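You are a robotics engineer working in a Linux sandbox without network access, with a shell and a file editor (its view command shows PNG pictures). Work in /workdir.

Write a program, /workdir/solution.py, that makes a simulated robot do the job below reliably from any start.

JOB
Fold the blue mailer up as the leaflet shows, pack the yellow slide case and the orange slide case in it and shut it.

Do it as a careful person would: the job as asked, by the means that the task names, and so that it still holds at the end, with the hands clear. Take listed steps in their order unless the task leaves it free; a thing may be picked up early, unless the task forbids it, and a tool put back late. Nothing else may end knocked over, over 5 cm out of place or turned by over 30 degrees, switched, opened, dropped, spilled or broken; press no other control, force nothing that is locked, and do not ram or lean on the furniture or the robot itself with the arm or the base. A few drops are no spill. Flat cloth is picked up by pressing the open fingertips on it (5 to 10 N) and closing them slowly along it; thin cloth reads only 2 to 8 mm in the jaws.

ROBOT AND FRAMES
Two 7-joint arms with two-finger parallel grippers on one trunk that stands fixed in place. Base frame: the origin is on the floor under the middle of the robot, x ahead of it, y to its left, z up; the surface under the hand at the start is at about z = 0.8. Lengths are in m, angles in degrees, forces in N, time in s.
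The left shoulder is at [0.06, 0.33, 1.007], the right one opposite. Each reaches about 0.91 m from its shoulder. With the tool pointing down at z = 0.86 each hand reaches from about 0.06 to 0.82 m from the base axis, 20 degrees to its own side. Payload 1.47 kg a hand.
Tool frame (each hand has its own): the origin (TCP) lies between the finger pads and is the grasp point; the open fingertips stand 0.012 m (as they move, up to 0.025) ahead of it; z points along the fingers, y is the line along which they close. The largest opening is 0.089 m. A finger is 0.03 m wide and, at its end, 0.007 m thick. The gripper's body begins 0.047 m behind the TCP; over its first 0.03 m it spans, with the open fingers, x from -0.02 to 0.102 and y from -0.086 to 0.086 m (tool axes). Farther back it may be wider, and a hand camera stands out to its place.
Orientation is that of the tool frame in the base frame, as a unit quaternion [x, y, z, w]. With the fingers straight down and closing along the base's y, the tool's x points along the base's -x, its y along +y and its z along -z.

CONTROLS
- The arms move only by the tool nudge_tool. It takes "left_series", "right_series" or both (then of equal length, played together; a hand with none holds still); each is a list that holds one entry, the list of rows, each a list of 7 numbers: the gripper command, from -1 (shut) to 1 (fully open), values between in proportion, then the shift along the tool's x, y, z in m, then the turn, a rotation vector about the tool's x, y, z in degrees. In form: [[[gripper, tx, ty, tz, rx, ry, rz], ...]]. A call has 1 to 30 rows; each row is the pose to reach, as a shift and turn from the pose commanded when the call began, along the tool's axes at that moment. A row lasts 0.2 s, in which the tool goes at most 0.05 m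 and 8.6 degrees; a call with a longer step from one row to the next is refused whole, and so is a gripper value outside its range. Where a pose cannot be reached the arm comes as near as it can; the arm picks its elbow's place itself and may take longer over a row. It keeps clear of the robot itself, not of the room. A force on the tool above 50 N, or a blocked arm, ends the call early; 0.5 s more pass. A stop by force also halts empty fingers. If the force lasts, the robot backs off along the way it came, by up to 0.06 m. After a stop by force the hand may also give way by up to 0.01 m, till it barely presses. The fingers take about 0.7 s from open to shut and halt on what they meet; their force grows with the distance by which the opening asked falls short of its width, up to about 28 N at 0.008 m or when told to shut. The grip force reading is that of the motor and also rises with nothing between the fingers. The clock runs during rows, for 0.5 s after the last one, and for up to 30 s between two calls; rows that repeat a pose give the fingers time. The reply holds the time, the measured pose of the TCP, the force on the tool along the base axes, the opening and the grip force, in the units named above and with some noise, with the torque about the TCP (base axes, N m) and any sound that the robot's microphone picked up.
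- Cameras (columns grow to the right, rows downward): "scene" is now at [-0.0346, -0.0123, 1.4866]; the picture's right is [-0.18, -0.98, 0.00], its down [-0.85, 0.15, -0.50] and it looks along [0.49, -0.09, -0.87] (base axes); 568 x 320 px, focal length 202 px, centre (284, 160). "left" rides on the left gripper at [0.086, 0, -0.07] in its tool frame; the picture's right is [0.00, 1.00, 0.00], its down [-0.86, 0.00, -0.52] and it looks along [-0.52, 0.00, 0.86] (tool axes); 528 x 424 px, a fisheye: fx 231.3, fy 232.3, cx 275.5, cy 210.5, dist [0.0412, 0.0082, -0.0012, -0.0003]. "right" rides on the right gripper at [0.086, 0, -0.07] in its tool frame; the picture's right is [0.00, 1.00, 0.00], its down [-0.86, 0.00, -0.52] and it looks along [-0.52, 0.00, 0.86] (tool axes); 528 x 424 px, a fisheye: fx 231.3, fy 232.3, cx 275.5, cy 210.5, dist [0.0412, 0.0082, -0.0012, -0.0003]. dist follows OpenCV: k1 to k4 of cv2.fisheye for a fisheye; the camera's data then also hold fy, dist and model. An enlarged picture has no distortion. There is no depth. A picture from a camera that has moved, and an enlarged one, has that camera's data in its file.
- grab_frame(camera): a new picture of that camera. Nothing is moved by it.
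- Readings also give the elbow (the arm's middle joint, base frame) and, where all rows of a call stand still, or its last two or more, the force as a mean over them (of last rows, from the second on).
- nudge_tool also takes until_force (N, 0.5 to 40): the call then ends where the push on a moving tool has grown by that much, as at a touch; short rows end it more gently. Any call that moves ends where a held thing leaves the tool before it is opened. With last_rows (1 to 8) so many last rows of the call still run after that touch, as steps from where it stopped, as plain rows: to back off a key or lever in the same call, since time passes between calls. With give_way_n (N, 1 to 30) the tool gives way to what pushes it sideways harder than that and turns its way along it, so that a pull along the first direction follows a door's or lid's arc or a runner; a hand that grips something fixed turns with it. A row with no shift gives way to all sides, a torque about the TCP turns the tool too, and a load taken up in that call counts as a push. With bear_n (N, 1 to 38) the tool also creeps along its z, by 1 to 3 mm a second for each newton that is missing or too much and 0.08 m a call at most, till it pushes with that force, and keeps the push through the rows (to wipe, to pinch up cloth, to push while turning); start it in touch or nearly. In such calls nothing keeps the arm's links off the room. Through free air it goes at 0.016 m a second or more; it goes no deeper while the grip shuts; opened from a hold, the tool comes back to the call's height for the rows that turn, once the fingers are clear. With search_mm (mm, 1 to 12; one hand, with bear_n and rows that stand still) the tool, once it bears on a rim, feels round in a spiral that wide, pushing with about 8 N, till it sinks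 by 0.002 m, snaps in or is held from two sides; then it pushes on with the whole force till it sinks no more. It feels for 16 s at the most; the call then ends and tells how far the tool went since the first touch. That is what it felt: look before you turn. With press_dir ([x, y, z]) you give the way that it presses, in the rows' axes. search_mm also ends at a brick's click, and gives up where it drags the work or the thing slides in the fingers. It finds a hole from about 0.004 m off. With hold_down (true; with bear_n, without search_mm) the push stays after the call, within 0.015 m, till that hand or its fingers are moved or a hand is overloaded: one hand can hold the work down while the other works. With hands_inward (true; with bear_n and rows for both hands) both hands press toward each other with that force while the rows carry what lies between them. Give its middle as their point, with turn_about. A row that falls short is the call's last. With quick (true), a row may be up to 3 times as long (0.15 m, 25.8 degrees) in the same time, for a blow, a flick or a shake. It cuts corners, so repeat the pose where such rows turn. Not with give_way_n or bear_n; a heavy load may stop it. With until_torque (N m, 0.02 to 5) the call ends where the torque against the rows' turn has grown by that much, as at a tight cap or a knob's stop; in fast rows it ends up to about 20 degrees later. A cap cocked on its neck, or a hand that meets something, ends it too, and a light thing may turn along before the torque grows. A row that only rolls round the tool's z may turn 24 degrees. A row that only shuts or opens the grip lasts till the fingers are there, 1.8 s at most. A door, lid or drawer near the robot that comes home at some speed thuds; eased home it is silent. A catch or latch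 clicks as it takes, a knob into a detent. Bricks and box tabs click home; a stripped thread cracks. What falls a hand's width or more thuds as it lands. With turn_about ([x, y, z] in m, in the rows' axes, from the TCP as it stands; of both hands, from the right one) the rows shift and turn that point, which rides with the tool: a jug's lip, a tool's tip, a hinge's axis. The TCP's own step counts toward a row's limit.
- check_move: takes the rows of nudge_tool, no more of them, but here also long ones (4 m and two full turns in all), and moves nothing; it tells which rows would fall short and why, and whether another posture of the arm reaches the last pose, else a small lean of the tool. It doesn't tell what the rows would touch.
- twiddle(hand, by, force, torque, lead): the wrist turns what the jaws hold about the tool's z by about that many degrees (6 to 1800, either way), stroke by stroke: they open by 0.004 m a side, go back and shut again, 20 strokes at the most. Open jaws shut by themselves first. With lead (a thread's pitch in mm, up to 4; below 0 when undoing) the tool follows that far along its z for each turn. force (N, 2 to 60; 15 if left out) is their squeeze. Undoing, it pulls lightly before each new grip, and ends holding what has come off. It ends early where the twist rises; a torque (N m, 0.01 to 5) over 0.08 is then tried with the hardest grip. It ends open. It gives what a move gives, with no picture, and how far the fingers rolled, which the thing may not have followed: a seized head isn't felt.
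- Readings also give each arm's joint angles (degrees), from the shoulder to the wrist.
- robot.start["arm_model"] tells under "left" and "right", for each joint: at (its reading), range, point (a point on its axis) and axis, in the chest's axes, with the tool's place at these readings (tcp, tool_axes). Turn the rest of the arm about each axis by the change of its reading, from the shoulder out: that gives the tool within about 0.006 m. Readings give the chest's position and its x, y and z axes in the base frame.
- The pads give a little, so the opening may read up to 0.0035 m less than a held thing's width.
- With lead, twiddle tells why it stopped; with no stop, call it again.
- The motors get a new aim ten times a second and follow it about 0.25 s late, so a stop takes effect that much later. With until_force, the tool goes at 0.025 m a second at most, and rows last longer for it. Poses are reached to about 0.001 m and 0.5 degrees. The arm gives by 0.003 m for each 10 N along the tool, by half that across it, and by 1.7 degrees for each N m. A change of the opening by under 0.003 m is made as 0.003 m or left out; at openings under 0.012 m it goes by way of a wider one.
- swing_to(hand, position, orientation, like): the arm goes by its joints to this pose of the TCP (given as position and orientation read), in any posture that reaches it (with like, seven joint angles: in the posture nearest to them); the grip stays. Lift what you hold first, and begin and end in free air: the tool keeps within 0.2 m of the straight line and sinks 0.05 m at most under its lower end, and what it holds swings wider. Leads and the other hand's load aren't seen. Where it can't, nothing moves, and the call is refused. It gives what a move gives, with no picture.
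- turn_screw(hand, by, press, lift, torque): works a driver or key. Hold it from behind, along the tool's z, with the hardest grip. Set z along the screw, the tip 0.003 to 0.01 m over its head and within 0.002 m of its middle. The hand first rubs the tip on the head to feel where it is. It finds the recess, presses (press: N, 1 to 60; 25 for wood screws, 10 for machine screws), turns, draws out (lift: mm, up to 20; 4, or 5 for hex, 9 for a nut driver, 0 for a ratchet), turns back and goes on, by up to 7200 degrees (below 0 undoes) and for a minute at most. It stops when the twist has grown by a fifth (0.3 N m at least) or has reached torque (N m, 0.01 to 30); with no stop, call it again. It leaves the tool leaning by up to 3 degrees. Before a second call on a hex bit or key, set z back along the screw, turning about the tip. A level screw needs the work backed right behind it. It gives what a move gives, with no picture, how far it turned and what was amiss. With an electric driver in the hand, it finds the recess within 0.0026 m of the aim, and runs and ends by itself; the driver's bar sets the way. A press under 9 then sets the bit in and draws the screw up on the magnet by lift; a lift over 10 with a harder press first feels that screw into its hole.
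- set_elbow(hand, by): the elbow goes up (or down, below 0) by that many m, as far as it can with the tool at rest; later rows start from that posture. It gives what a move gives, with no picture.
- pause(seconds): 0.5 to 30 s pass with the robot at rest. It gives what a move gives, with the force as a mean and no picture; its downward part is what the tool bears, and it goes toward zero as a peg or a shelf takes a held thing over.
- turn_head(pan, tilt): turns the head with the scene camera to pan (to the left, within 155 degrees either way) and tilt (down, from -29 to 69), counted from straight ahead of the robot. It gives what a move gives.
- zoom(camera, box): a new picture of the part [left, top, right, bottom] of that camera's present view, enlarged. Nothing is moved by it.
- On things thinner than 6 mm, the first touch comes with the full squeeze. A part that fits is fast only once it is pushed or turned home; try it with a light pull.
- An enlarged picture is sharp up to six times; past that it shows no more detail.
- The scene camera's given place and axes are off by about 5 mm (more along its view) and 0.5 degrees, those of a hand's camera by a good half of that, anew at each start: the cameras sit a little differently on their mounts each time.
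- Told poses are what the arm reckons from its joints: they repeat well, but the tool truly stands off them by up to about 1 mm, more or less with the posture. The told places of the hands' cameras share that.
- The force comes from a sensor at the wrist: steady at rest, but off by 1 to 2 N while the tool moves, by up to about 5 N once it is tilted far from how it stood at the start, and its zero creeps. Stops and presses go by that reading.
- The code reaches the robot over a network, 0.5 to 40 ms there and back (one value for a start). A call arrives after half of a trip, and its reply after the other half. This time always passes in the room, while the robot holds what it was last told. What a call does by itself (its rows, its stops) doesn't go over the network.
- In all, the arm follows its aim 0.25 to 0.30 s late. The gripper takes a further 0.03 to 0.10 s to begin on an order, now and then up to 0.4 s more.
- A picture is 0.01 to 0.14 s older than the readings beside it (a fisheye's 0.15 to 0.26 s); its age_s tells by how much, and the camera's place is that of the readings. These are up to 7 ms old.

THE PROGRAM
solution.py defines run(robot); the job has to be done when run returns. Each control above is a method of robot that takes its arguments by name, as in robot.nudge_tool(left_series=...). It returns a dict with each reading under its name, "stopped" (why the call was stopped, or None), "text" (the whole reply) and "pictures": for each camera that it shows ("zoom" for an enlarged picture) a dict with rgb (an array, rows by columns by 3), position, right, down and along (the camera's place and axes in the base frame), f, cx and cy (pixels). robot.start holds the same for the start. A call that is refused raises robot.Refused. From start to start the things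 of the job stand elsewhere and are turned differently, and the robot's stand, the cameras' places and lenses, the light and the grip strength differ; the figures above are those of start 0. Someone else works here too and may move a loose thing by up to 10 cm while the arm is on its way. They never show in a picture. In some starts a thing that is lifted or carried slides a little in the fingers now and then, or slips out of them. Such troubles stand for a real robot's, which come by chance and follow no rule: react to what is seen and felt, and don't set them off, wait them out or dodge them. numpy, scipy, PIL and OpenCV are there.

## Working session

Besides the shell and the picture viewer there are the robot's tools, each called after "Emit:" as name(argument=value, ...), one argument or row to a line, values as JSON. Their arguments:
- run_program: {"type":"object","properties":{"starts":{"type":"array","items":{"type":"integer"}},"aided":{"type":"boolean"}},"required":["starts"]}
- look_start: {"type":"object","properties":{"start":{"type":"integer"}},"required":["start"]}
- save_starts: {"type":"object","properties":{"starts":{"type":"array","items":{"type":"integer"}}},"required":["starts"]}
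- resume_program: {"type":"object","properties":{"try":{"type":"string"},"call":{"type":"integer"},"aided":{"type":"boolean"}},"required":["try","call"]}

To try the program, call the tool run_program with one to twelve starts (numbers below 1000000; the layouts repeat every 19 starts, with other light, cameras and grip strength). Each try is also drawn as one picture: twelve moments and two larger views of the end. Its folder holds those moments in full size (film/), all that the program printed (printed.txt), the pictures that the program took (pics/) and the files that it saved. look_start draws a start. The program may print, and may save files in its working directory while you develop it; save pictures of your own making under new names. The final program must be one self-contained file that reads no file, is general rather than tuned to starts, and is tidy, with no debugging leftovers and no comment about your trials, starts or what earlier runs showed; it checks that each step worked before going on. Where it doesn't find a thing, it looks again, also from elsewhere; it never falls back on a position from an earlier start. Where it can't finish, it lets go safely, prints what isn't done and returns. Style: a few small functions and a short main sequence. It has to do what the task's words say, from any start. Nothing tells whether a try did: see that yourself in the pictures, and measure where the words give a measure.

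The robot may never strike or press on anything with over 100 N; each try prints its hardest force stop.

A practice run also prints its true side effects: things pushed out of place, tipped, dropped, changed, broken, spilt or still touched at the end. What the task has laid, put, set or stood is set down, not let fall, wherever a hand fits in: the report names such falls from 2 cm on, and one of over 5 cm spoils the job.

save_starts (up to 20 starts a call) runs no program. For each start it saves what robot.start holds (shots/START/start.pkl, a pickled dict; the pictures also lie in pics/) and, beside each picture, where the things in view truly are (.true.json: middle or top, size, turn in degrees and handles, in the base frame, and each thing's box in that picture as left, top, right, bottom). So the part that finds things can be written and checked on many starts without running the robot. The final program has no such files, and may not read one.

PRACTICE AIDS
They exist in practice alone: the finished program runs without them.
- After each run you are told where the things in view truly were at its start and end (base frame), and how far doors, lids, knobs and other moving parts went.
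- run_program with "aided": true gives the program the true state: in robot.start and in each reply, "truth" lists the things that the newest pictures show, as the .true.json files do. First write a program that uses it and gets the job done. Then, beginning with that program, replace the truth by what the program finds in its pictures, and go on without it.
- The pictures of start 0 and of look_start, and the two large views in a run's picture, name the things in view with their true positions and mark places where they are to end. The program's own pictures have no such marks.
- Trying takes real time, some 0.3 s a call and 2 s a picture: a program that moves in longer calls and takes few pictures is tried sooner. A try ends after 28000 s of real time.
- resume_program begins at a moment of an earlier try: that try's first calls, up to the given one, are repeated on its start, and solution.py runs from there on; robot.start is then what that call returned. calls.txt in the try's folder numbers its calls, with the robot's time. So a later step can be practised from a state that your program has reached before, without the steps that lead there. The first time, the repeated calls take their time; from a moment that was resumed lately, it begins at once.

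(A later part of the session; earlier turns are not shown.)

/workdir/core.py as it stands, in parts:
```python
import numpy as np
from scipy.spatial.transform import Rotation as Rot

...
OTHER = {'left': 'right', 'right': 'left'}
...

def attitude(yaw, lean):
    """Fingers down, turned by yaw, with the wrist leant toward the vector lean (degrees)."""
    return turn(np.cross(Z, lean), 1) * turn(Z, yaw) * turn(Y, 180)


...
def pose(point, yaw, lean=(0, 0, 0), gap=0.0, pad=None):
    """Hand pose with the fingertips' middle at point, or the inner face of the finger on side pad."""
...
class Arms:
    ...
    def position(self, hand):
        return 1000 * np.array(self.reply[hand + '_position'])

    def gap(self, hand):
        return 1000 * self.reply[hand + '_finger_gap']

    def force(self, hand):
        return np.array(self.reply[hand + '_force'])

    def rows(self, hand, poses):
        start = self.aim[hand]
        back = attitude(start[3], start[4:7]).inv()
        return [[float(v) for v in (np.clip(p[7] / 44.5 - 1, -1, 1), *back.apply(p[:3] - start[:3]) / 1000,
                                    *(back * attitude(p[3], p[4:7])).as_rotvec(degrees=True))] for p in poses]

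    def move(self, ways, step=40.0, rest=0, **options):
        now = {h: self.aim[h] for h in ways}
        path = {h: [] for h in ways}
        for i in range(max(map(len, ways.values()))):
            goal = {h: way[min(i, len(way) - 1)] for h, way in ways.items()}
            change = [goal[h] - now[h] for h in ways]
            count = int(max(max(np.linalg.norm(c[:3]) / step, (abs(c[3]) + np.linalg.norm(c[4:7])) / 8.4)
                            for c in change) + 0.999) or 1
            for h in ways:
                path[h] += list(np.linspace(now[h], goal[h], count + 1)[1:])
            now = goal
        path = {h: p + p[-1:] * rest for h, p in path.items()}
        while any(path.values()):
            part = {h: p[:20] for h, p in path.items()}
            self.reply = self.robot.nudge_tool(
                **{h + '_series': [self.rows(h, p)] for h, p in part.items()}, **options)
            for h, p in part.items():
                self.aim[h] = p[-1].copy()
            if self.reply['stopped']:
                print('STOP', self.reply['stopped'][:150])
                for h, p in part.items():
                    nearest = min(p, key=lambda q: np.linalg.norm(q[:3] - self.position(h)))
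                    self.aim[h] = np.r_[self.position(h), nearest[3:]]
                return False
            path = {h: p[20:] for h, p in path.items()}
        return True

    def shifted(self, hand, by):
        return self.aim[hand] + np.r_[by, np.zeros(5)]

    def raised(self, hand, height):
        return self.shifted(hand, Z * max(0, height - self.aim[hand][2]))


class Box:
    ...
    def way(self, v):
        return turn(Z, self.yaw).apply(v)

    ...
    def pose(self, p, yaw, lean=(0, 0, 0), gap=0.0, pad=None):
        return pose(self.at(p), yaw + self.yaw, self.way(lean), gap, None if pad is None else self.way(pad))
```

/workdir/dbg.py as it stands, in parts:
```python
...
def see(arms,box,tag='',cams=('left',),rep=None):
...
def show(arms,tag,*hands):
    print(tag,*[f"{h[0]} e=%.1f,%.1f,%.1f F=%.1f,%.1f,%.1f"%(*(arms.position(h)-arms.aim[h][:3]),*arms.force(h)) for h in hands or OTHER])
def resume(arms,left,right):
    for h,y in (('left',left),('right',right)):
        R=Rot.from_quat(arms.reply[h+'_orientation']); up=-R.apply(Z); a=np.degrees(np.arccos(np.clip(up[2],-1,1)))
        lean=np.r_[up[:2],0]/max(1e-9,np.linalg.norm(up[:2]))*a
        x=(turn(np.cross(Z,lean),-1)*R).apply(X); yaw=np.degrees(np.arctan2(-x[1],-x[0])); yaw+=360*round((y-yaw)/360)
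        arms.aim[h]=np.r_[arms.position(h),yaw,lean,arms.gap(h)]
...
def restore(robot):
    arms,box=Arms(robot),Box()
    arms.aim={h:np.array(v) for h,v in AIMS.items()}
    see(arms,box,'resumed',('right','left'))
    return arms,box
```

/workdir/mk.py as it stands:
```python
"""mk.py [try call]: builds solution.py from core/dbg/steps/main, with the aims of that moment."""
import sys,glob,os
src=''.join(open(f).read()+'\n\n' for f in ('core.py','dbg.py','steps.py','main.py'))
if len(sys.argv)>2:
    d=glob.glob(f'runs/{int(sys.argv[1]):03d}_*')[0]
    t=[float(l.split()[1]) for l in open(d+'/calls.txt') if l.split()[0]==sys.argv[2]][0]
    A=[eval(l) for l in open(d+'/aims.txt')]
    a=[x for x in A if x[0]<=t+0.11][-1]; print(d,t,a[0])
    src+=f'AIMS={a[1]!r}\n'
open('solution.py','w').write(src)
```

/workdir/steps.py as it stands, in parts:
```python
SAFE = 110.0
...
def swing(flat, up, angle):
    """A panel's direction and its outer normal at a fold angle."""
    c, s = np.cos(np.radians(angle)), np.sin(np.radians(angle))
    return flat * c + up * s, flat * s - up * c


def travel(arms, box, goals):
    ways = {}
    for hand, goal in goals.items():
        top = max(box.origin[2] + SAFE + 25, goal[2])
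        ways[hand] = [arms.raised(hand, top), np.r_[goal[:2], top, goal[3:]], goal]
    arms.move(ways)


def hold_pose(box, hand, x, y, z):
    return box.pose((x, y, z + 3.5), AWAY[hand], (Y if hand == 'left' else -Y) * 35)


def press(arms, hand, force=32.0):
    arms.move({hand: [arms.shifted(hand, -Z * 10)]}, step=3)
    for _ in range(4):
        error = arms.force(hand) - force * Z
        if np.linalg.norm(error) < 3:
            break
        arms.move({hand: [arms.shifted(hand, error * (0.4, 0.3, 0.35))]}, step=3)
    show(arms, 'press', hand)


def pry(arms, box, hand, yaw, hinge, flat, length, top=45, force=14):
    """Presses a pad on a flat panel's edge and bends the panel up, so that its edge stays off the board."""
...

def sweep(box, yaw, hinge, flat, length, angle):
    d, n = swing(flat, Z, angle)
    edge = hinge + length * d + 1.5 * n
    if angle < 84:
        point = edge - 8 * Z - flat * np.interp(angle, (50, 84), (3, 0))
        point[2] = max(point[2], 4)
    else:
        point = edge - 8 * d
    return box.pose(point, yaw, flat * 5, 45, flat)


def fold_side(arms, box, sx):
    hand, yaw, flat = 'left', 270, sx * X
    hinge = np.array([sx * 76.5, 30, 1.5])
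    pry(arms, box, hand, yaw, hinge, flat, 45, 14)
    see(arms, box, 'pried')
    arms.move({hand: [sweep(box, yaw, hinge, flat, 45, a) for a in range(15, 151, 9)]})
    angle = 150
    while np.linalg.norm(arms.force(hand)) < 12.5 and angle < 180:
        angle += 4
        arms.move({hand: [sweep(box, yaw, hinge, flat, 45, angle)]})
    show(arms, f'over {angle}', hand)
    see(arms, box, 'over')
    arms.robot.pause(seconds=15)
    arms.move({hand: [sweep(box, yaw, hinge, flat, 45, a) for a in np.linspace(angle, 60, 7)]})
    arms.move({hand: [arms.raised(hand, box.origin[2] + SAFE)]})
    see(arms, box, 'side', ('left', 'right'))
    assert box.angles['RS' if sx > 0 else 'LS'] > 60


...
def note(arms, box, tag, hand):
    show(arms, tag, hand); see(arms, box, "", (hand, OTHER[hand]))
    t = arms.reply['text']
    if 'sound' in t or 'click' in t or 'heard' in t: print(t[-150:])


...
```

```bash
cd /workdir
python - <<'EOF'
s=open('core.py').read()
a=s.index('    def move(self'); b=s.index('    def shifted')
s=s[:a]+'''    def measured(self, hand):
        """The pose that the hand has reached, in the form of an aim."""
        R = Rot.from_quat(self.reply[hand + '_orientation'])
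        up = -R.apply(Z)
        lean = np.r_[up[:2], 0] * np.degrees(1 / np.sinc(np.arccos(min(up[2], 1)) / np.pi))
        yaw = (attitude(0, lean).inv() * R).as_rotvec(degrees=True)[2]
        old = self.aim[hand]
        return np.r_[self.position(hand), old[3] + wrap(-yaw - old[3]), lean, old[7]]

    def plan(self, ways, step):
        """Rows of equal number for the hands that lead through their waypoints."""
        now, path = dict(self.aim), {h: [] for h in ways}
        for i in range(max(map(len, ways.values()))):
            goal = {h: way[min(i, len(way) - 1)] for h, way in ways.items()}
            size = max(max(np.linalg.norm(c[:3]) / step, (abs(c[3]) + np.linalg.norm(c[4:7])) / 8.4)
                       for c in (goal[h] - now[h] for h in ways))
            for h in ways:
                path[h] += list(np.linspace(now[h], goal[h], max(1, int(size + 0.999)) + 1)[1:])
            now = goal
        return path

    def move(self, ways, step=40.0, rest=0, **options):
        """Leads the hands through their waypoints; tells whether they got there without a force stop."""
        path = {h: p + p[-1:] * rest for h, p in self.plan(ways, step).items()}
        while any(path.values()):
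            part = {h: p[:24] for h, p in path.items()}
            self.reply = self.robot.nudge_tool(
                **{h + '_series': [self.rows(h, p)] for h, p in part.items()}, **options)
            stop = self.reply['stopped']
            if stop:
                print('STOP', stop[:150])
                row = re.search(r'row (\\d+)', stop)
                row = int(row[1]) if row else 1
                others = {h: [self.aim[h]] for h in OTHER if h not in path}
                self.aim.update({h: p[row - 1] for h, p in part.items()})
                self.aim = {h: self.measured(h) for h in OTHER}
                if 'left the tool' not in stop:
                    self.move(others, step) if others else None
                    return False
                path = self.plan({**others, **{h: p[min(row, len(p) - 1):] for h, p in path.items()}}, step)
            else:
                self.aim.update({h: p[-1] for h, p in part.items()})
                path = {h: p[24:] for h, p in path.items()}
        return True

'''+s[b:]
s=s.replace("import numpy as np\n","import re\n\nimport numpy as np\n",1)
s=s.replace("def attitude(","def wrap(degrees, period=360):\n    return (degrees + period / 2) % period - period / 2\n\n\ndef attitude(",1)
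open('core.py','w').write(s)
exec(s)
class R: start={h+k:v for h in OTHER for k,v in (('_position',[.3,0,1]),('_finger_gap',.05),('_orientation',list(attitude(200,np.array([10,-25,0.])).as_quat())))}
a=Arms(R); a.aim['left'][3]=180; print(a.measured('left'))
EOF
cat > main.py <<'EOF'
def run(robot):
    arms, box = restore(robot)
    h = 'right'
    arms.aim['left'] = arms.measured('left')
    show(arms, 'start')
    press(arms, 'left')
    for gap, z, lean in ((24, 27, 0), (19, 28, -5), (14, 30, -5), (9, 31, 0), (5, 31, 0), (5, 26, 0), (9, 24, 0), (12, 22, 0), (30, 24, 0)):
        y = -78 + max(gap, 9.5) / 2 if gap < 25 else -73
        arms.move({h: [box.pose((0, y, z), -180, -Y * lean, gap)]}, step=3, rest=2)
        note(arms, box, f'gap {arms.gap(h):.1f}/{gap} z {z} {arms.reply["right_grip_force"]}', h)
    robot.zoom(camera='left', box=[330, 150, 430, 320])
    arms.move({h: [arms.shifted(h, Z * 70)]})
    note(arms, box, 'up', h)
EOF
python mk.py 23 129
```

```text
[ 300.    0. 1000.  200.   10.  -25.    0.   50.]
runs/023_start0 193.1 193.1
```

Emit:
resume_program(
  try="runs/023_start0",
  call=129,
  aided=true,
)

```text
start 0: the program ran to its end; ended at 212 s after 38 calls; force stops 0; side effects: slide mailer is still touched; picture: runs/026_start0/film.png
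truly, at the start (base frame, m): blue mailer middle [0.33, 0.018, 0.816], turned 0.0 degrees; yellow slide case middle [0.262, -0.24, 0.824], turned 0.0 degrees; blue mailer inside top [0.33, 0.02, 0.818], turned 0.0 degrees; orange slide case middle [0.396, -0.299, 0.823], turned 24.0 degrees; mailer leaflet middle [0.58, 0.045, 0.933], turned -90.0 degrees; blue mailer right side middle [0.429, 0.018, 0.816], turned to -0.0 degrees (shut 90.0, open 0.0); blue mailer right back ear middle [0.429, 0.117, 0.816], turned to 0.0 degrees (shut 90.0, open 0.0); blue mailer back wall middle [0.33, 0.118, 0.816], turned to -0.0 degrees (shut 90.0, open 0.0); packing board middle [0.33, 0.045, 0.807], turned -90.0 degrees; blue mailer right front ear middle [0.429, -0.083, 0.816], turned to -0.0 degrees (shut 90.0, open 0.0); blue mailer right lid wing middle [0.419, 0.215, 0.816], turned to 0.0 degrees (shut 90.0, open 0.0); blue mailer front wall middle [0.33, -0.081, 0.816], turned to -0.0 degrees (shut 90.0, open 0.0); blue mailer lid middle [0.33, 0.212, 0.816], turned to 0.0 degrees (shut 90.0, open 0.0); blue mailer left side middle [0.231, 0.018, 0.816], turned to -0.0 degrees (shut 90.0, open 0.0); blue mailer left back ear middle [0.231, 0.117, 0.816], turned to 0.0 degrees (shut 90.0, open 0.0); blue mailer inner wall middle [0.33, -0.132, 0.816], turned to 0.0 degrees (shut 90.0, open 0.0)
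truly, at the end (base frame, m): blue mailer middle [0.327, 0.016, 0.816], turned -1.0 degrees; yellow slide case middle [0.262, -0.24, 0.824], turned 0.0 degrees; blue mailer inside top [0.327, 0.018, 0.818], turned -1.0 degrees; orange slide case middle [0.396, -0.301, 0.822], turned 24.0 degrees; blue mailer back wall middle [0.328, 0.115, 0.816], turned to 0.0 degrees (shut 90.0, open 0.0); packing board middle [0.33, 0.045, 0.807], turned -90.0 degrees; blue mailer right back ear middle [0.379, 0.089, 0.839], turned to 90.0 degrees (shut 90.0, open 0.0); blue mailer left back ear middle [0.276, 0.09, 0.839], turned to 89.9 degrees (shut 90.0, open 0.0); blue mailer wall top middle [0.327, -0.057, 0.862], turned to 80.7 degrees (shut 90.0, open 0.0); blue mailer inner wall middle [0.327, -0.054, 0.84], turned to 98.2 degrees (shut 90.0, open 0.0); blue mailer front wall middle [0.327, -0.061, 0.839], turned to 89.4 degrees (shut 90.0, open 0.0); blue mailer right side middle [0.404, 0.015, 0.839], turned to 89.2 degrees (shut 90.0, open 0.0); blue mailer left side middle [0.25, 0.017, 0.839], turned to 88.7 degrees (shut 90.0, open 0.0); blue mailer left front ear middle [0.278, -0.057, 0.84], turned to 89.6 degrees (shut 90.0, open 0.0); blue mailer right front ear middle [0.375, -0.058, 0.839], turned to 89.6 degrees (shut 90.0, open 0.0); blue mailer lid middle [0.329, 0.209, 0.816], turned to -0.0 degrees (shut 90.0, open 0.0)
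truly, parts that move: blue mailer right side turns from 90 (shut) to 0 (open) degrees: -0 at the start, -0 to 90.2 on the way, 89.2 at the end; blue mailer right back ear turns from 90 (shut) to 0 (open) degrees: 0 at the start, 0 to 90.1 on the way, 90 at the end; blue mailer back wall turns from 90 (shut) to 0 (open) degrees: -0 at the start, -0 to 0.2 on the way, 0 at the end; blue mailer right front ear turns from 90 (shut) to 0 (open) degrees: -0 at the start, -0 to 114.4 on the way, 89.6 at the end; blue mailer right lid wing turns from 90 (shut) to 0 (open) degrees: 0 at the start, 0 to 0 on the way, 0 at the end; blue mailer front wall turns from 90 (shut) to 0 (open) degrees: -0 at the start, -0 to 93.2 on the way, 89.4 at the end; blue mailer lid turns from 90 (shut) to 0 (open) degrees: 0 at the start, 0 to 0 on the way, -0 at the end; blue mailer left side turns from 90 (shut) to 0 (open) degrees: -0 at the start, -0 to 90.3 on the way, 88.7 at the end
   # resumed ([328.0, 17.0], 0)  RS=90 LS=90 RBe=90 LBe=90 RFe=91 LFe=92 FW=90 WT=98 IW=46
start l e=0.0,0.0,0.0 F=-0.3,0.2,1.5 r e=0.1,-0.1,0.0 F=0.4,0.1,0.5
press l e=6.6,-2.4,14.7 F=-0.7,1.2,31.4
gap 25.2/24 z 27 4.1 r e=1.1,1.0,1.5 F=1.6,1.9,3.3
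   #    RFe=90 IW=47
gap 21.3/19 z 28 5.6 r e=0.7,0.4,0.7 F=3.4,1.0,0.9
   #    IW=60
gap 20.3/14 z 30 15.6 r e=0.6,1.9,-0.7 F=2.5,4.1,-3.0
   #    FW=89 WT=96 IW=63
gap 14.7/9 z 31 14.7 r e=0.3,2.5,-0.4 F=3.8,6.1,-3.7
   #  ([327.0, 16.0], 0)  RS=89 LS=89 WT=76 IW=94
gap 11.2/5 z 31 16.4 r e=1.0,2.5,0.2 F=3.8,4.5,-2.7
   #    FW=90 WT=71 IW=110
gap 11.2/5 z 26 16.0 r e=0.9,2.5,5.2 F=0.8,2.7,5.8
   #  ([327.0, 16.0], -1)  
gap 11.5/9 z 24 8.0 r e=1.7,2.1,6.1 F=2.2,1.0,8.2
   #    WT=80 IW=101
TEXT heard: click, click
gap 12.9/12 z 22 1.9 r e=-0.1,0.6,0.9 F=0.2,1.7,-0.2
   #    
on: [-0.0003, -0.0001, 1.007]
chest axes: [[1.0, 0.0, 0.0004], [0.0, 1.0, 0.0], [-0.0004, 0.0, 1.0]]
head pan, tilt: [-10.3, 59.9]
heard: click, click
gap 29.7/30 z 24 0.0 r e=-0.1,-1.0,0.3 F=0.3,-0.4,-0.2
   #    IW=98
up r e=-0.6,10.2,0.1 F=0.7,-0.6,-0.5
   #    LFe=90
```

```bash
cd /workdir
tail -4 runs/026_start0/calls.txt
python - <<'EOF'
s=open('steps.py').read()
a=s.index('def sweep'); b=s.index('def fold_side')
s=s[:a]+'''def sweep(box, yaw, hinge, flat, length, angle):
    """Hand pose in which the outer finger holds a panel at angle, near its edge."""
    d, n = swing(flat, Z, angle)
    edge = hinge + length * d + 1.5 * n
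    lean = np.interp(angle, (80, 150), (5, 25))
    if angle < 84:
        point = edge - 8 * Z - flat * np.interp(angle, (50, 84), (3, 0))
        point[2] = max(point[2], 1.5)
    else:
        point = edge - 8 * d + n * 6 * max(0, np.sin(np.radians(angle + lean - 180)))
    return box.pose(point, yaw, flat * lean, 45, flat)


def fold_flap(arms, box, yaw, hinge, flat, name):
    hand, length = 'left', 36.5
    pry(arms, box, hand, yaw, hinge, flat, length, 50)
    arms.move({hand: [sweep(box, yaw, hinge, flat, length, a) for a in range(12, 166, 9)]}, step=10)
    note(arms, box, 'over', hand)
    for a in (175, 183, 190):
        arms.move({hand: [sweep(box, yaw, hinge, flat, length, a)]}, step=4)
        note(arms, box, f'over {a}', hand)
    arms.robot.pause(seconds=6)
    arms.move({hand: [sweep(box, yaw, hinge, flat, length, a) for a in np.linspace(170, 70, 6)]})
    arms.move({hand: [arms.raised(hand, box.origin[2] + SAFE)]})
    see(arms, box, 'flap', ('left', 'right'))
    assert box.angles[name] > 60


'''+s[b:]
open('steps.py','w').write(s)
open('main.py','w').write('''def run(robot):
    arms, box = restore(robot)
    arms.aim['right'] = arms.measured('right')
    arms.reply = robot.nudge_tool(right_series=[[[-0.3, 0, 0, 0, 0, 0, 0]]])
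    arms.aim['right'] = arms.measured('right')
    arms.move({'left': [arms.shifted('left', Z * 14)]}, step=5)
    travel(arms, box, {'left': box.pose((-100, 260, 150), 270, gap=45)})
    travel(arms, box, {'right': box.pose((0, 168, 12), -180, -Y * 30)})
    press(arms, 'right')
    see(arms, box, 'held')
    for sx in (-1, 1):
        fold_flap(arms, box, 270, np.array([sx * 72, 226, 1.5]), sx * X, 'RW' if sx > 0 else 'LW')
    fold_flap(arms, box, 180, np.array([0, 264.5, 1.5]), Y, 'FLAP')
''')
EOF
python mk.py 26 167
```

```text
164 211.1 s zoom
165 212.0 s nudge_tool
166 212.1 s grab_frame
167 212.1 s grab_frame
runs/026_start0 212.1 212.0
```

Emit:
resume_program(
  try="runs/026_start0",
  call=165,
  aided=true,
)

```text
start 0: the program crashed; ended at 331 s after 103 calls; force stops 0; side effects: slide mailer lid is still touched; picture: runs/027_start0/film.png
truly, at the start (base frame, m): blue mailer middle [0.33, 0.018, 0.816], turned 0.0 degrees; yellow slide case middle [0.262, -0.24, 0.824], turned 0.0 degrees; blue mailer inside top [0.33, 0.02, 0.818], turned 0.0 degrees; orange slide case middle [0.396, -0.299, 0.823], turned 24.0 degrees; mailer leaflet middle [0.58, 0.045, 0.933], turned -90.0 degrees; blue mailer right side middle [0.429, 0.018, 0.816], turned to -0.0 degrees (shut 90.0, open 0.0); blue mailer right back ear middle [0.429, 0.117, 0.816], turned to 0.0 degrees (shut 90.0, open 0.0); blue mailer back wall middle [0.33, 0.118, 0.816], turned to -0.0 degrees (shut 90.0, open 0.0); packing board middle [0.33, 0.045, 0.807], turned -90.0 degrees; blue mailer right front ear middle [0.429, -0.083, 0.816], turned to -0.0 degrees (shut 90.0, open 0.0); blue mailer right lid wing middle [0.419, 0.215, 0.816], turned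 to 0.0 degrees (shut 90.0, open 0.0); blue mailer front wall middle [0.33, -0.081, 0.816], turned to -0.0 degrees (shut 90.0, open 0.0); blue mailer lid middle [0.33, 0.212, 0.816], turned to 0.0 degrees (shut 90.0, open 0.0); blue mailer left side middle [0.231, 0.018, 0.816], turned to -0.0 degrees (shut 90.0, open 0.0); blue mailer left back ear middle [0.231, 0.117, 0.816], turned to 0.0 degrees (shut 90.0, open 0.0); blue mailer inner wall middle [0.33, -0.132, 0.816], turned to 0.0 degrees (shut 90.0, open 0.0)
truly, at the end (base frame, m): blue mailer middle [0.325, 0.021, 0.816], turned 0.0 degrees; yellow slide case middle [0.262, -0.24, 0.824], turned 0.0 degrees; blue mailer inside top [0.325, 0.023, 0.818], turned 0.0 degrees; orange slide case middle [0.396, -0.303, 0.822], turned 23.0 degrees; blue mailer lid flap middle [0.325, 0.304, 0.816], turned to 0.0 degrees (shut 90.0, open 0.0); blue mailer lid middle [0.325, 0.214, 0.816], turned to 0.1 degrees (shut 90.0, open 0.0); blue mailer back wall middle [0.325, 0.12, 0.816], turned to -0.0 degrees (shut 90.0, open 0.0); blue mailer right lid wing middle [0.393, 0.217, 0.833], turned to 102.1 degrees (shut 90.0, open 0.0); blue mailer left lid wing middle [0.256, 0.217, 0.833], turned to 99.1 degrees (shut 90.0, open 0.0); blue mailer right back ear middle [0.376, 0.094, 0.839], turned to 90.0 degrees (shut 90.0, open 0.0); blue mailer left back ear middle [0.273, 0.094, 0.839], turned to 89.8 degrees (shut 90.0, open 0.0); packing board middle [0.33, 0.045, 0.807], turned -90.0 degrees; blue mailer right side middle [0.402, 0.021, 0.839], turned to 89.2 degrees (shut 90.0, open 0.0); blue mailer left side middle [0.248, 0.021, 0.839], turned to 88.7 degrees (shut 90.0, open 0.0); blue mailer wall top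 middle [0.325, -0.052, 0.862], turned to 80.7 degrees (shut 90.0, open 0.0); loan card middle [0.53, 0.45, 0.801], turned -180.0 degrees
truly, parts that move: blue mailer right side turns from 90 (shut) to 0 (open) degrees: -0 at the start, -0 to 90.2 on the way, 89.2 at the end; blue mailer right back ear turns from 90 (shut) to 0 (open) degrees: 0 at the start, 0 to 90 on the way, 90 at the end; blue mailer back wall turns from 90 (shut) to 0 (open) degrees: -0 at the start, -0.1 to 0.2 on the way, -0 at the end; blue mailer right front ear turns from 90 (shut) to 0 (open) degrees: -0 at the start, -0 to 90.8 on the way, 89.6 at the end; blue mailer right lid wing turns from 90 (shut) to 0 (open) degrees: 0 at the start, 0 to 172 on the way, 102.1 at the end; blue mailer front wall turns from 90 (shut) to 0 (open) degrees: -0 at the start, -0 to 90.3 on the way, 89.4 at the end; blue mailer lid turns from 90 (shut) to 0 (open) degrees: 0 at the start, 0 to 0.1 on the way, 0.1 at the end; blue mailer left side turns from 90 (shut) to 0 (open) degrees: -0 at the start, -0 to 90.3 on the way, 88.7 at the end
   # resumed ([327.0, 16.0], -1)  RS=89 LS=89 RBe=90 LBe=90 RFe=90 LFe=90 FW=89 WT=81 IW=98
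press r e=3.5,4.8,21.5 F=-2.3,-3.3,29.3
   # held ([323.0, 20.0], 0)  
pried 9.5 l e=-5.7,0.1,-2.2 F=-13.8,1.4,2.8
   #  ([323.0, 20.0], -1)  LW=32
   # set   LW=11
over l e=-3.7,-0.5,6.7 F=-1.7,2.6,3.3
   #  ([324.0, 20.0], -1)  LW=144
over 175 l e=-3.3,-0.4,6.4 F=-1.7,1.7,4.0
   #    LW=154
over 183 l e=-3.3,-0.3,6.6 F=-1.6,0.9,3.8
   #    LW=160
over 190 l e=-2.4,-1.4,7.1 F=-0.7,-0.9,3.7
   #    LW=167
   # flap   LW=99
pried 6.9 l e=-2.9,-0.4,2.7 F=-0.2,-0.3,-0.4
   #  ([324.0, 21.0], 0)  RW=14
   # set   
pried 6.5 l e=-2.1,0.2,1.8 F=3.4,-0.3,-2.1
   #    RW=61
   # set   RW=28
over l e=-2.9,-0.6,5.5 F=1.5,0.5,3.5
   #    RW=156
over 175 l e=-2.5,-1.0,5.4 F=1.2,0.9,3.6
   #    RW=162
over 183 l e=-2.6,-0.7,5.5 F=1.1,0.9,3.4
   #    RW=169
over 190 l e=-2.5,-0.8,6.2 F=2.2,1.2,4.6
   #    RW=172
   # flap   RW=102
pried 41.2 l e=-3.4,-1.1,5.8 F=-0.9,0.9,3.5
   #    
   # set   
pried 41.2 l e=-3.4,-0.8,6.2 F=-0.9,0.7,3.4
   #    
   # set   
pried 40.3 l e=-3.7,-0.9,5.4 F=0.3,-1.2,1.9
   #  ([325.0, 21.0], 0)  
   # set   
pried 39.9 l e=-3.8,-0.8,5.0 F=0.5,-1.2,1.8
   #    
   # set   
Traceback (most recent call last):
  File "solution.py", line 354, in run
    fold_flap(arms, box, 180, np.array([0, 264.5, 1.5]), Y, 'FLAP')
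    ~~~~~~~~~^^^^^^^^^^^^^^^^^^^^^^^^^^^^^^^^^^^^^^^^^^^^^^^^^^^^^^
  File "solution.py", line 256, in fold_flap
    pry(arms, box, hand, yaw, hinge, flat, length, 50)
    ~~~^^^^^^^^^^^^^^^^^^^^^^^^^^^^^^^^^^^^^^^^^^^^^^^
  File "solution.py", line 223, in pry
    raise RuntimeError
RuntimeError
```

```bash
cd /workdir
grep -v grab runs/027_start0/calls.txt | awk '$2>268 && $2<292' | tr '\n' ';'
python - <<'EOF'
s=open('steps.py').read()
a=s.index('def travel'); b=s.index('def hold_pose')
s=s[:a]+'''def travel(arms, box, goals):
    """Takes the hands up, across and down to their goals."""
    tops = {h: max(box.origin[2] + SAFE + 25, goal[2]) for h, goal in goals.items()}
    above = {h: np.r_[goal[:2], tops[h], goal[3:]] for h, goal in goals.items()}
    arms.move({h: [arms.raised(h, tops[h]), above[h]] for h in goals})
    for h in goals:
        error = arms.measured(h) - arms.aim[h]
        if np.linalg.norm(error[:3]) > 1.5 or np.linalg.norm(error[3:]) > 0.7:
            print('resync', h, error.round(1))
            arms.aim[h] = arms.measured(h)
    arms.move({h: [goal] for h, goal in goals.items()})


'''+s[b:]
open('steps.py','w').write(s)
open('main.py','w').write('''def run(robot):
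    arms, box = restore(robot)
    fold_flap(arms, box, 180, np.array([0, 264.5, 1.5]), Y, 'FLAP')
''')
EOF
```

```text
215 271.6 s nudge_tool;218 272.4 s nudge_tool;221 273.1 s nudge_tool;224 273.9 s nudge_tool;227 280.4 s pause;228 282.2 s nudge_tool;229 283.2 s nudge_tool;232 287.2 s nudge_tool;233 289.1 s nudge_tool;234 290.2 s nudge_tool;235 291.4 s nudge_tool;
```

```bash
cd /workdir && cat >> steps.py <<'EOF'


def brace_pose(box):
    return box.pose((0, -77, 55), -180, -Y * 35)


def raise_back(arms, box):
    hand, hinge = 'left', np.array([0, 76.5, 1.5])
    def tuck(angle, gap):
        d, n = swing(Y, Z, angle)
        return box.pose(hinge + 186 * d - 12 * n, 180, -Y * (angle + 8), gap)
    travel(arms, box, {hand: tuck(0, 40)})
    arms.move({hand: [tuck(0, 0)]}, rest=3)
    print('tuck gap', arms.gap(hand))
    arms.move({hand: [tuck(a, 0) for a in range(5, 36, 5)]}, step=15)
    note(arms, box, 'tuck up', hand)
    arms.move({hand: [tuck(a, 0) for a in (25, 15)]}, step=15)
    arms.move({hand: [tuck(15, 45)]}, rest=3)
    note(arms, box, 'let go', hand)
    arms.move({hand: [box.pose((0, 250, 115), 180, gap=45), box.pose((0, 282, 110), 180, Y * 20, 45, Y), box.pose((0, 282, 8), 180, Y * 20, 45, Y)]}, step=25)
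    def edge(angle):
        d, n = swing(Y, Z, angle)
        return box.pose(hinge + np.interp(angle, (15, 60), (178, 165)) * d + np.interp(angle, (15, 60), (16, 1.5)) * n, 180, Y * 20, 45, Y)
    for top in (30, 60, 90):
        arms.move({hand: [edge(a) for a in range(top - 24, top + 1, 6)]}, step=15)
        note(arms, box, f'back {top}', hand)
    arms.robot.pause(seconds=10)
    arms.move({hand: [edge(a) for a in range(80, 39, -10)]}, step=20)
    arms.move({hand: [arms.shifted(hand, Z * 80)]})
    note(arms, box, 'back', hand)


def shut(arms, box):
    hand = 'left'
    def at(wall, lid, along=75):
        d, n = swing(Y, Z, wall + lid)
        return box.pose((0, 76.5, 1.5) + 45.5 * swing(Y, Z, wall)[0] + along * d + 7.5 * n, 180, Y * np.interp(wall + lid, (40, 90, 180), (55, 35, 25)))
    arms.move({hand: [box.pose((0, 290, 180), 180, Y * 50), box.pose((0, 260, 80), 180, Y * 55), at(35, 0)]}, step=25)
    note(arms, box, 'behind', hand)
    arms.move({hand: [at(w, 0) for w in range(45, 91, 9)]}, step=15)
    note(arms, box, 'up', hand)
    for lid in (25, 45, 60, 70, 78, 84, 90, 95, 100):
        arms.move({hand: [at(90, lid)]}, step=6)
        note(arms, box, f'lid {lid}', hand)
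        if np.linalg.norm(arms.force(hand)) > 20: break
    arms.robot.grab_frame(camera='scene')
    arms.move({hand: [at(90, 70), at(90, 30)]}, step=8)
    note(arms, box, 'off', hand)
EOF
cat > main.py <<'EOF'
def run(robot):
    arms, box = restore(robot)
    fold_flap(arms, box, 180, np.array([0, 264.5, 1.5]), Y, 'FLAP')
    arms.move({'right': [arms.shifted('right', Z * 22)]}, step=5)
    travel(arms, box, {'right': brace_pose(box)})
    press(arms, 'right', 15)
    see(arms, box, 'held', ('left', 'right'))
    raise_back(arms, box)
    shut(arms, box)
EOF
sed -i 's/    arms.move({hand: \[arms.shifted(hand, -Z \* 10)\]}, step=3)/    arms.move({hand: [arms.shifted(hand, -Z * (force \/ 3.2))]}, step=3)/' steps.py
python mk.py 27 229
```

```text
runs/027_start0 283.2 283.2
```

Emit:
resume_program(
  try="runs/027_start0",
  call=229,
  aided=true,
)

```text
start 0: the program ran to its end; ended at 377 s after 101 calls; force stops 0; side effects: slide mailer lid is still touched; picture: runs/028_start0/film.png
truly, at the start (base frame, m): blue mailer middle [0.33, 0.018, 0.816], turned 0.0 degrees; yellow slide case middle [0.262, -0.24, 0.824], turned 0.0 degrees; blue mailer inside top [0.33, 0.02, 0.818], turned 0.0 degrees; orange slide case middle [0.396, -0.299, 0.823], turned 24.0 degrees; mailer leaflet middle [0.58, 0.045, 0.933], turned -90.0 degrees; blue mailer right side middle [0.429, 0.018, 0.816], turned to -0.0 degrees (shut 90.0, open 0.0); blue mailer right back ear middle [0.429, 0.117, 0.816], turned to 0.0 degrees (shut 90.0, open 0.0); blue mailer back wall middle [0.33, 0.118, 0.816], turned to -0.0 degrees (shut 90.0, open 0.0); packing board middle [0.33, 0.045, 0.807], turned -90.0 degrees; blue mailer right front ear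 middle [0.429, -0.083, 0.816], turned to -0.0 degrees (shut 90.0, open 0.0); blue mailer right lid wing middle [0.419, 0.215, 0.816], turned to 0.0 degrees (shut 90.0, open 0.0); blue mailer front wall middle [0.33, -0.081, 0.816], turned to -0.0 degrees (shut 90.0, open 0.0); blue mailer lid middle [0.33, 0.212, 0.816], turned to 0.0 degrees (shut 90.0, open 0.0); blue mailer left side middle [0.231, 0.018, 0.816], turned to -0.0 degrees (shut 90.0, open 0.0); blue mailer left back ear middle [0.231, 0.117, 0.816], turned to 0.0 degrees (shut 90.0, open 0.0); blue mailer inner wall middle [0.33, -0.132, 0.816], turned to 0.0 degrees (shut 90.0, open 0.0)
truly, at the end (base frame, m): blue mailer middle [0.321, 0.024, 0.816], turned 0.0 degrees; yellow slide case middle [0.262, -0.24, 0.824], turned 0.0 degrees; blue mailer inside top [0.321, 0.026, 0.818], turned 0.0 degrees; orange slide case middle [0.396, -0.303, 0.822], turned 23.0 degrees; blue mailer wall top middle [0.322, -0.05, 0.862], turned to 81.2 degrees (shut 90.0, open 0.0); blue mailer lid middle [0.321, 0.077, 0.916], turned to 59.3 degrees (shut 90.0, open 0.0); blue mailer front wall middle [0.322, -0.053, 0.839], turned to 89.4 degrees (shut 90.0, open 0.0); blue mailer inner wall middle [0.322, -0.046, 0.84], turned to 97.7 degrees (shut 90.0, open 0.0); blue mailer lid flap middle [0.321, 0.023, 0.962], turned to 97.3 degrees (shut 90.0, open 0.0); blue mailer right front ear middle [0.37, -0.049, 0.839], turned to 89.6 degrees (shut 90.0, open 0.0); blue mailer right lid wing middle [0.39, 0.062, 0.909], turned to 102.0 degrees (shut 90.0, open 0.0); blue mailer left lid wing middle [0.252, 0.062, 0.909], turned to 99.0 degrees (shut 90.0, open 0.0); blue mailer back wall middle [0.321, 0.11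, 0.837], turned to 66.0 degrees (shut 90.0, open 0.0); blue mailer right back ear middle [0.372, 0.098, 0.839], turned to 88.8 degrees (shut 90.0, open 0.0); blue mailer left back ear middle [0.27, 0.098, 0.839], turned to 88.2 degrees (shut 90.0, open 0.0); blue mailer right side middle [0.398, 0.024, 0.839], turned to 89.4 degrees (shut 90.0, open 0.0)
truly, parts that move: blue mailer right side turns from 90 (shut) to 0 (open) degrees: -0 at the start, -0 to 89.4 on the way, 89.4 at the end; blue mailer right back ear turns from 90 (shut) to 0 (open) degrees: 0 at the start, 0 to 90.1 on the way, 88.8 at the end; blue mailer back wall turns from 90 (shut) to 0 (open) degrees: -0 at the start, -0.1 to 90.6 on the way, 66 at the end; blue mailer right front ear turns from 90 (shut) to 0 (open) degrees: -0 at the start, -0 to 90.6 on the way, 89.6 at the end; blue mailer right lid wing turns from 90 (shut) to 0 (open) degrees: 0 at the start, 0 to 172 on the way, 102 at the end; blue mailer front wall turns from 90 (shut) to 0 (open) degrees: -0 at the start, -0 to 90.6 on the way, 89.4 at the end; blue mailer lid turns from 90 (shut) to 0 (open) degrees: 0 at the start, -14.9 to 92.2 on the way, 59.3 at the end; blue mailer left side turns from 90 (shut) to 0 (open) degrees: -0 at the start, -0 to 89.4 on the way, 89.4 at the end
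   # resumed ([324.0, 21.0], 0)  RS=89 LS=89 RBe=90 LBe=90 WT=81 IW=98 RW=102 LW=99
resync left [-0.7 -0.5  4.2  0.1  1.4  0.2  0.   0. ]
pried 8.3 l e=0.8,5.3,1.7 F=-3.0,12.9,6.9
   #    FLAP=42
   # set   FLAP=17
over l e=0.7,0.8,0.4 F=0.9,0.7,3.0
   #    FLAP=160
over 175 l e=0.8,0.3,0.5 F=1.1,0.6,3.1
   #    FLAP=170
over 183 l e=0.7,1.5,1.7 F=-1.6,3.9,6.7
   #    FLAP=172
over 190 l e=1.0,3.1,2.5 F=-1.7,5.8,8.0
   #    
   # flap ([325.0, 20.0], 0)  FLAP=102
press r e=3.1,-0.5,6.6 F=-1.8,-2.7,12.4
   # held ([321.0, 19.0], 0)  RFe=90 LFe=91 FW=91
tuck gap 2.8
tuck up l e=0.5,1.0,-0.1 F=0.0,2.0,0.3
   #  ([321.0, 22.0], 0)  BW=18 LID=23 FLAP=92
let go l e=-0.5,0.6,-0.3 F=0.4,-0.3,0.2
   #  ([321.0, 24.0], 0)  FW=89 BW=1 LID=5 FLAP=96
back 30 l e=-0.2,0.5,-0.3 F=-0.1,2.0,0.2
   #  ([321.0, 22.0], 0)  FW=90 BW=15 LID=19
back 60 l e=-0.3,0.2,-0.7 F=0.2,0.7,0.1
   #  ([321.0, 32.0], 0) tilt15 FW=90 BW=16 LID=35
back 90 l e=0.0,1.3,-0.7 F=0.4,4.1,0.6
   #  ([321.0, 30.0], 0) tilt18 FW=90 BW=76 LID=-14 FLAP=95
STOP stopped in row 5 (left hand): the held thing left the tool; the commanded pose is now the measured one
back l e=-0.0,0.4,0.6 F=-0.3,-0.2,-0.3
   #  ([321.0, 37.0], 0)  FW=89 LID=-0 FLAP=97
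behind l e=-0.1,0.6,-0.2 F=0.2,0.8,0.5
   #  ([321.0, 24.0], 0)  BW=39
up l e=0.1,0.2,0.4 F=0.2,0.4,0.0
   #  ([322.0, 24.0], 0) tilt1 BW=80 LID=13
lid 25 l e=-0.1,0.5,0.3 F=-0.2,0.8,0.2
   #  ([322.0, 25.0], 0) tilt1 BW=90 LID=20
lid 45 l e=0.4,0.5,-0.4 F=-0.1,1.3,0.6
   #  ([322.0, 24.0], 0) tilt1 LID=39
lid 60 l e=0.1,0.3,0.5 F=-0.2,0.7,0.8
   #    LID=54
lid 70 l e=0.5,0.3,0.4 F=0.5,0.7,0.8
   #    LID=64
lid 78 l e=-0.3,0.2,0.5 F=-0.2,0.4,0.9
   #    LID=72
lid 84 l e=0.3,0.4,0.6 F=0.2,0.2,1.1
   #    LID=78
lid 90 l e=-0.2,0.4,-0.3 F=-0.3,0.2,1.1
   #    LID=85
lid 95 l e=-0.2,0.4,1.0 F=-0.1,-0.5,1.7
   #    LID=90
lid 100 l e=-0.2,-0.1,3.3 F=-2.1,1.3,7.9
   #    LID=92
off l e=0.2,0.6,0.6 F=-0.2,-0.1,0.1
   #  ([321.0, 24.0], 0)  RBe=89 LBe=88 BW=66 LID=59
```

```bash
cd /workdir
python - <<'EOF'
s=open('steps.py').read()
a=s.index('def fold_flap'); b=s.index('def fold_side')
s=s[:a]+'''def fold_flap(arms, box, yaw, hinge, flat, name, over, dwell):
    hand, length = 'left', 36.5
    pry(arms, box, hand, yaw, hinge, flat, length, 50)
    arms.move({hand: [sweep(box, yaw, hinge, flat, length, a) for a in np.linspace(12, over, int(over / 9))]}, step=10)
    note(arms, box, 'over', hand)
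    if dwell:
        arms.robot.pause(seconds=dwell)
    arms.move({hand: [sweep(box, yaw, hinge, flat, length, a) for a in np.linspace(over - 10, over * 0.4, 6)]})
    arms.move({hand: [arms.raised(hand, box.origin[2] + SAFE)]})
    see(arms, box, 'flap', ('left', 'right'))


'''+s[b:]
a=s.index('def brace_pose')
s=s[:a]+'''def brace_pose(box):
    return box.pose((0, -77, 55), -180, -Y * 45)


def behind(box, radius, angle, lean=45):
    return box.pose((0, 76.5, 1.5) + radius * swing(Y, Z, angle)[0], 180, Y * lean)


def raise_back(arms, box):
    hand = 'left'
    travel(arms, box, {hand: behind(box, 240, 2)})
    for part in (((212, 1.5), (205, 10), (190, 22)), ((170, 35), (130, 55)), ((90, 70), (60, 78)), ((40, 78),)):
        arms.move({hand: [behind(box, *p) for p in part]}, step=12)
        note(arms, box, f'back {part[-1]}', hand)
    arms.robot.pause(seconds=5)
    arms.move({hand: [box.pose((0, y, 35), 180, Y * 45) for y in (150, 260)]}, step=25)
    note(arms, box, 'back', hand)


def lid_pose(box, opening, along, gap=None, lean=45):
    """The left hand astride the lid's hinge, its upper finger on the lid, which stands open by opening."""
    d, n = swing(Y, Z, 180 - opening)
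    across, up = swing(-Y, Z, lean)[0], swing(-Y, Z, lean + 90)[0]
    reach = max(0, -6 * across @ n, -(12.5 * across + 8 * up) @ n)
    point = (0, 76.5, 47) + along * d + (1.5 + reach) * n
    if gap is None:
        gap = (point[1] - 78) / across[1]
    return box.pose(point, 180, Y * lean, gap, -Y)


def shut(arms, box):
    travel(arms, box, {'right': brace_pose(box)})
    press(arms, 'right', 20)
    see(arms, box, 'held', ('left', 'right'))
    arms.move({'left': [box.pose((0, 150, 45), 180, Y * 45), lid_pose(box, 90, 30, 0), lid_pose(box, 75, 55, 0)]}, step=15)
    note(arms, box, 'up', 'left')
    for p in ((55, 55, 40), (40, 55, 75), (25, 55, None)):
        arms.move({'left': [lid_pose(box, *p)]}, step=6, rest=2)
        note(arms, box, f'lid {p}', 'left')
    arms.move({'right': [box.pose((0, y, z), -180, -Y * 45) for y, z in ((-85, 60), (-115, 80), (-110, 105))]}, step=10)
    note(arms, box, 'ready', 'right')
    for y, z in ((-85, 100), (-72, 85), (-65, 78)):
        arms.move({'right': [box.pose((0, y, z), -180, -Y * 45)]}, step=5)
        note(arms, box, f'tuck {y}', 'right')
    for e, along, y, z in ((18, 50, -69, 64), (12, 46, -72, 58), (6, 42, -72, 58)):
        arms.move({'right': [box.pose((0, y, z), -180, -Y * 45)], 'left': [lid_pose(box, e, along)]}, step=4, rest=1)
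        show(arms, f'down {e}'); see(arms, box, '', ('left', 'right'))
    arms.move({'right': [box.pose((0, y, z), -180, -Y * l) for y, z, l in ((-85, 62, 45), (-80, 85, 35), (-52, 80, 25), (-52, 58, 25))]}, step=8)
    note(arms, box, 'top', 'right')
    arms.move({'right': [box.pose((0, -52, 47), -180, -Y * 25)]}, step=3)
    show(arms, 'pressed'); see(arms, box, '', ('left', 'right'))
    arms.robot.pause(seconds=10)
    arms.move({'left': [arms.shifted('left', box.way((0, 40, 40)))]}, step=5)
    note(arms, box, 'left off', 'right')
    arms.move({'right': [arms.shifted('right', Z * 60)]}, step=4)
    note(arms, box, 'free', 'right')
    arms.robot.pause(seconds=20)
    note(arms, box, '20 s', 'right')
'''
open('steps.py','w').write(s)
open('main.py','w').write('''def run(robot):
    arms, box = restore(robot)
    fold_flap(arms, box, 180, np.array([0, 264.5, 1.5]), Y, 'FLAP', 92, 0)
    arms.move({'right': [arms.shifted('right', Z * 22)]}, step=5)
    travel(arms, box, {'right': box.pose((0, -25, 11), -180, -Y * 12)})
    press(arms, 'right', 20)
    see(arms, box, 'held', ('left', 'right'))
    raise_back(arms, box)
    arms.move({'right': [arms.shifted('right', Z * 15)]}, step=5)
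    shut(arms, box)
''')
EOF
python mk.py 27 229
```

```text
runs/027_start0 283.2 283.2
```

Emit:
resume_program(
  try="runs/027_start0",
  call=229,
  aided=true,
)

```text
start 0: the program ran to its end; ended at 402 s after 104 calls; force stops 0; side effects: none; picture: runs/029_start0/film.png
truly, at the start (base frame, m): blue mailer middle [0.33, 0.018, 0.816], turned 0.0 degrees; yellow slide case middle [0.262, -0.24, 0.824], turned 0.0 degrees; blue mailer inside top [0.33, 0.02, 0.818], turned 0.0 degrees; orange slide case middle [0.396, -0.299, 0.823], turned 24.0 degrees; mailer leaflet middle [0.58, 0.045, 0.933], turned -90.0 degrees; blue mailer right side middle [0.429, 0.018, 0.816], turned to -0.0 degrees (shut 90.0, open 0.0); blue mailer right back ear middle [0.429, 0.117, 0.816], turned to 0.0 degrees (shut 90.0, open 0.0); blue mailer back wall middle [0.33, 0.118, 0.816], turned to -0.0 degrees (shut 90.0, open 0.0); packing board middle [0.33, 0.045, 0.807], turned -90.0 degrees; blue mailer right front ear middle [0.429, -0.083, 0.816], turned to -0.0 degrees (shut 90.0, open 0.0); blue mailer right lid wing middle [0.419, 0.215, 0.816], turned to 0.0 degrees (shut 90.0, open 0.0); blue mailer front wall middle [0.33, -0.081, 0.816], turned to -0.0 degrees (shut 90.0, open 0.0); blue mailer lid middle [0.33, 0.212, 0.816], turned to 0.0 degrees (shut 90.0, open 0.0); blue mailer left side middle [0.231, 0.018, 0.816], turned to -0.0 degrees (shut 90.0, open 0.0); blue mailer left back ear middle [0.231, 0.117, 0.816], turned to 0.0 degrees (shut 90.0, open 0.0); blue mailer inner wall middle [0.33, -0.132, 0.816], turned to 0.0 degrees (shut 90.0, open 0.0)
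truly, at the end (base frame, m): blue mailer middle [0.322, 0.021, 0.817], turned -1.0 degrees; yellow slide case middle [0.262, -0.24, 0.824], turned 0.0 degrees; blue mailer inside top [0.322, 0.023, 0.819], turned -1.0 degrees; orange slide case middle [0.396, -0.303, 0.822], turned 23.0 degrees; blue mailer wall top middle [0.321, -0.053, 0.862], turned to 80.8 degrees (shut 90.0, open 0.0); blue mailer back wall middle [0.323, 0.121, 0.817], turned to -1.7 degrees (shut 90.0, open 0.0); blue mailer right back ear middle [0.374, 0.094, 0.84], turned to 90.0 degrees (shut 90.0, open 0.0); blue mailer left back ear middle [0.271, 0.095, 0.841], turned to 89.8 degrees (shut 90.0, open 0.0); blue mailer inner wall middle [0.321, -0.049, 0.84], turned to 98.2 degrees (shut 90.0, open 0.0); blue mailer front wall middle [0.321, -0.056, 0.839], turned to 89.4 degrees (shut 90.0, open 0.0); blue mailer lid middle [0.324, 0.213, 0.829], turned to 11.2 degrees (shut 90.0, open 0.0); blue mailer right front ear middle [0.369, -0.053, 0.839], turned to 89.6 degrees (shut 90.0, open 0.0); blue mailer right lid wing middle [0.393, 0.213, 0.846], turned to 102.1 degrees (shut 90.0, open 0.0); blue mailer left lid wing middle [0.255, 0.214, 0.846], turned to 99.1 degrees (shut 90.0, open 0.0); packing board middle [0.33, 0.045, 0.807], turned -90.0 degrees; blue mailer left side middle [0.245, 0.022, 0.84], turned to 88.7 degrees (shut 90.0, open 0.0)
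truly, parts that move: blue mailer right side turns from 90 (shut) to 0 (open) degrees: -0 at the start, -0 to 89.2 on the way, 89.2 at the end; blue mailer right back ear turns from 90 (shut) to 0 (open) degrees: 0 at the start, 0 to 90 on the way, 90 at the end; blue mailer back wall turns from 90 (shut) to 0 (open) degrees: -0 at the start, -1.7 to -0 on the way, -1.7 at the end; blue mailer right front ear turns from 90 (shut) to 0 (open) degrees: -0 at the start, -0 to 89.6 on the way, 89.6 at the end; blue mailer right lid wing turns from 90 (shut) to 0 (open) degrees: 0 at the start, 0 to 102.1 on the way, 102.1 at the end; blue mailer front wall turns from 90 (shut) to 0 (open) degrees: -0 at the start, -0 to 89.4 on the way, 89.4 at the end; blue mailer lid turns from 90 (shut) to 0 (open) degrees: 0 at the start, 0 to 13.5 on the way, 11.2 at the end; blue mailer left side turns from 90 (shut) to 0 (open) degrees: -0 at the start, -0 to 88.7 on the way, 88.7 at the end
   # resumed ([324.0, 21.0], 0)  RS=89 LS=89 RBe=90 LBe=90 WT=81 IW=98 RW=102 LW=99
resync left [-0.8 -0.7  4.3  0.1  1.4  0.   0.   0. ]
pried 7.1 l e=0.2,4.1,1.8 F=-1.5,10.4,5.1
   #    FLAP=44
   # set   FLAP=18
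over l e=-0.4,0.7,0.1 F=-0.4,2.8,0.0
   #    FLAP=88
   # flap   FLAP=42
resync right [ 0.5 -1.2 -0.9  0.   0.5 -0.1  0.   0. ]
press r e=3.6,4.1,11.6 F=-1.5,-0.6,18.0
   # held ([322.0, 16.0], 0)  RFe=90 LFe=90 FW=89
back (190, 22) l e=0.5,2.3,1.2 F=0.1,4.6,1.5
   #    LID=14 FLAP=71
back (130, 55) l e=0.4,0.3,0.0 F=-0.2,0.0,0.1
   #  ([322.0, 14.0], -1)  
back (60, 78) l e=-0.2,0.5,0.4 F=0.0,0.1,0.2
   #    
back (40, 78) l e=-0.2,0.6,0.6 F=0.0,-0.2,0.0
   #    
back l e=-0.1,0.5,0.4 F=-0.1,-0.5,0.1
   #  ([322.0, 15.0], -1)  LID=5 FLAP=44
press r e=0.1,0.7,0.9 F=0.7,0.7,-1.4
   # held ([322.0, 21.0], -1)  BW=-2 LID=8
up l e=0.5,0.9,0.2 F=-0.1,0.1,0.2
   #    LID=11
lid (55, 55, 40) l e=-0.1,0.5,-0.1 F=-0.1,0.1,-0.1
   #    
lid (40, 55, 75) l e=-0.1,1.0,0.2 F=0.0,0.1,0.0
   #    
lid (25, 55, None) l e=-0.1,0.7,-0.2 F=-0.1,-0.2,-0.1
   #    
ready r e=0.0,0.4,0.7 F=0.3,0.7,-1.7
   #    
tuck -85 r e=-0.3,0.2,1.2 F=0.4,0.9,-1.5
   #    
tuck -72 r e=0.1,0.4,0.7 F=0.4,0.7,-1.4
   #    
tuck -65 r e=-0.0,0.1,0.7 F=0.4,0.7,-1.7
   #    
down 18 l e=-0.1,0.3,0.1 F=-0.2,0.0,0.0 r e=0.3,0.4,1.5 F=0.4,0.9,-1.2
   #    
down 12 l e=-0.8,0.8,-0.1 F=-0.3,0.0,0.0 r e=-0.1,-0.0,1.1 F=0.4,0.6,-1.3
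   #    
down 6 l e=-0.3,0.6,0.2 F=-0.2,-0.1,0.1 r e=-0.1,-0.0,1.2 F=0.2,0.6,-1.3
   #    
top r e=0.1,0.7,1.4 F=0.4,0.0,-0.7
   #    
pressed l e=-0.2,0.6,0.1 F=-0.1,-0.2,-0.2 r e=0.1,0.6,0.9 F=0.7,0.3,-0.7
   #    
left off r e=0.2,0.7,1.2 F=0.5,0.3,-0.9
   #    
free r e=0.4,0.5,1.3 F=0.4,0.1,-0.8
   #    
20 s r e=0.4,0.5,1.3 F=0.4,0.1,-0.8
   #
```

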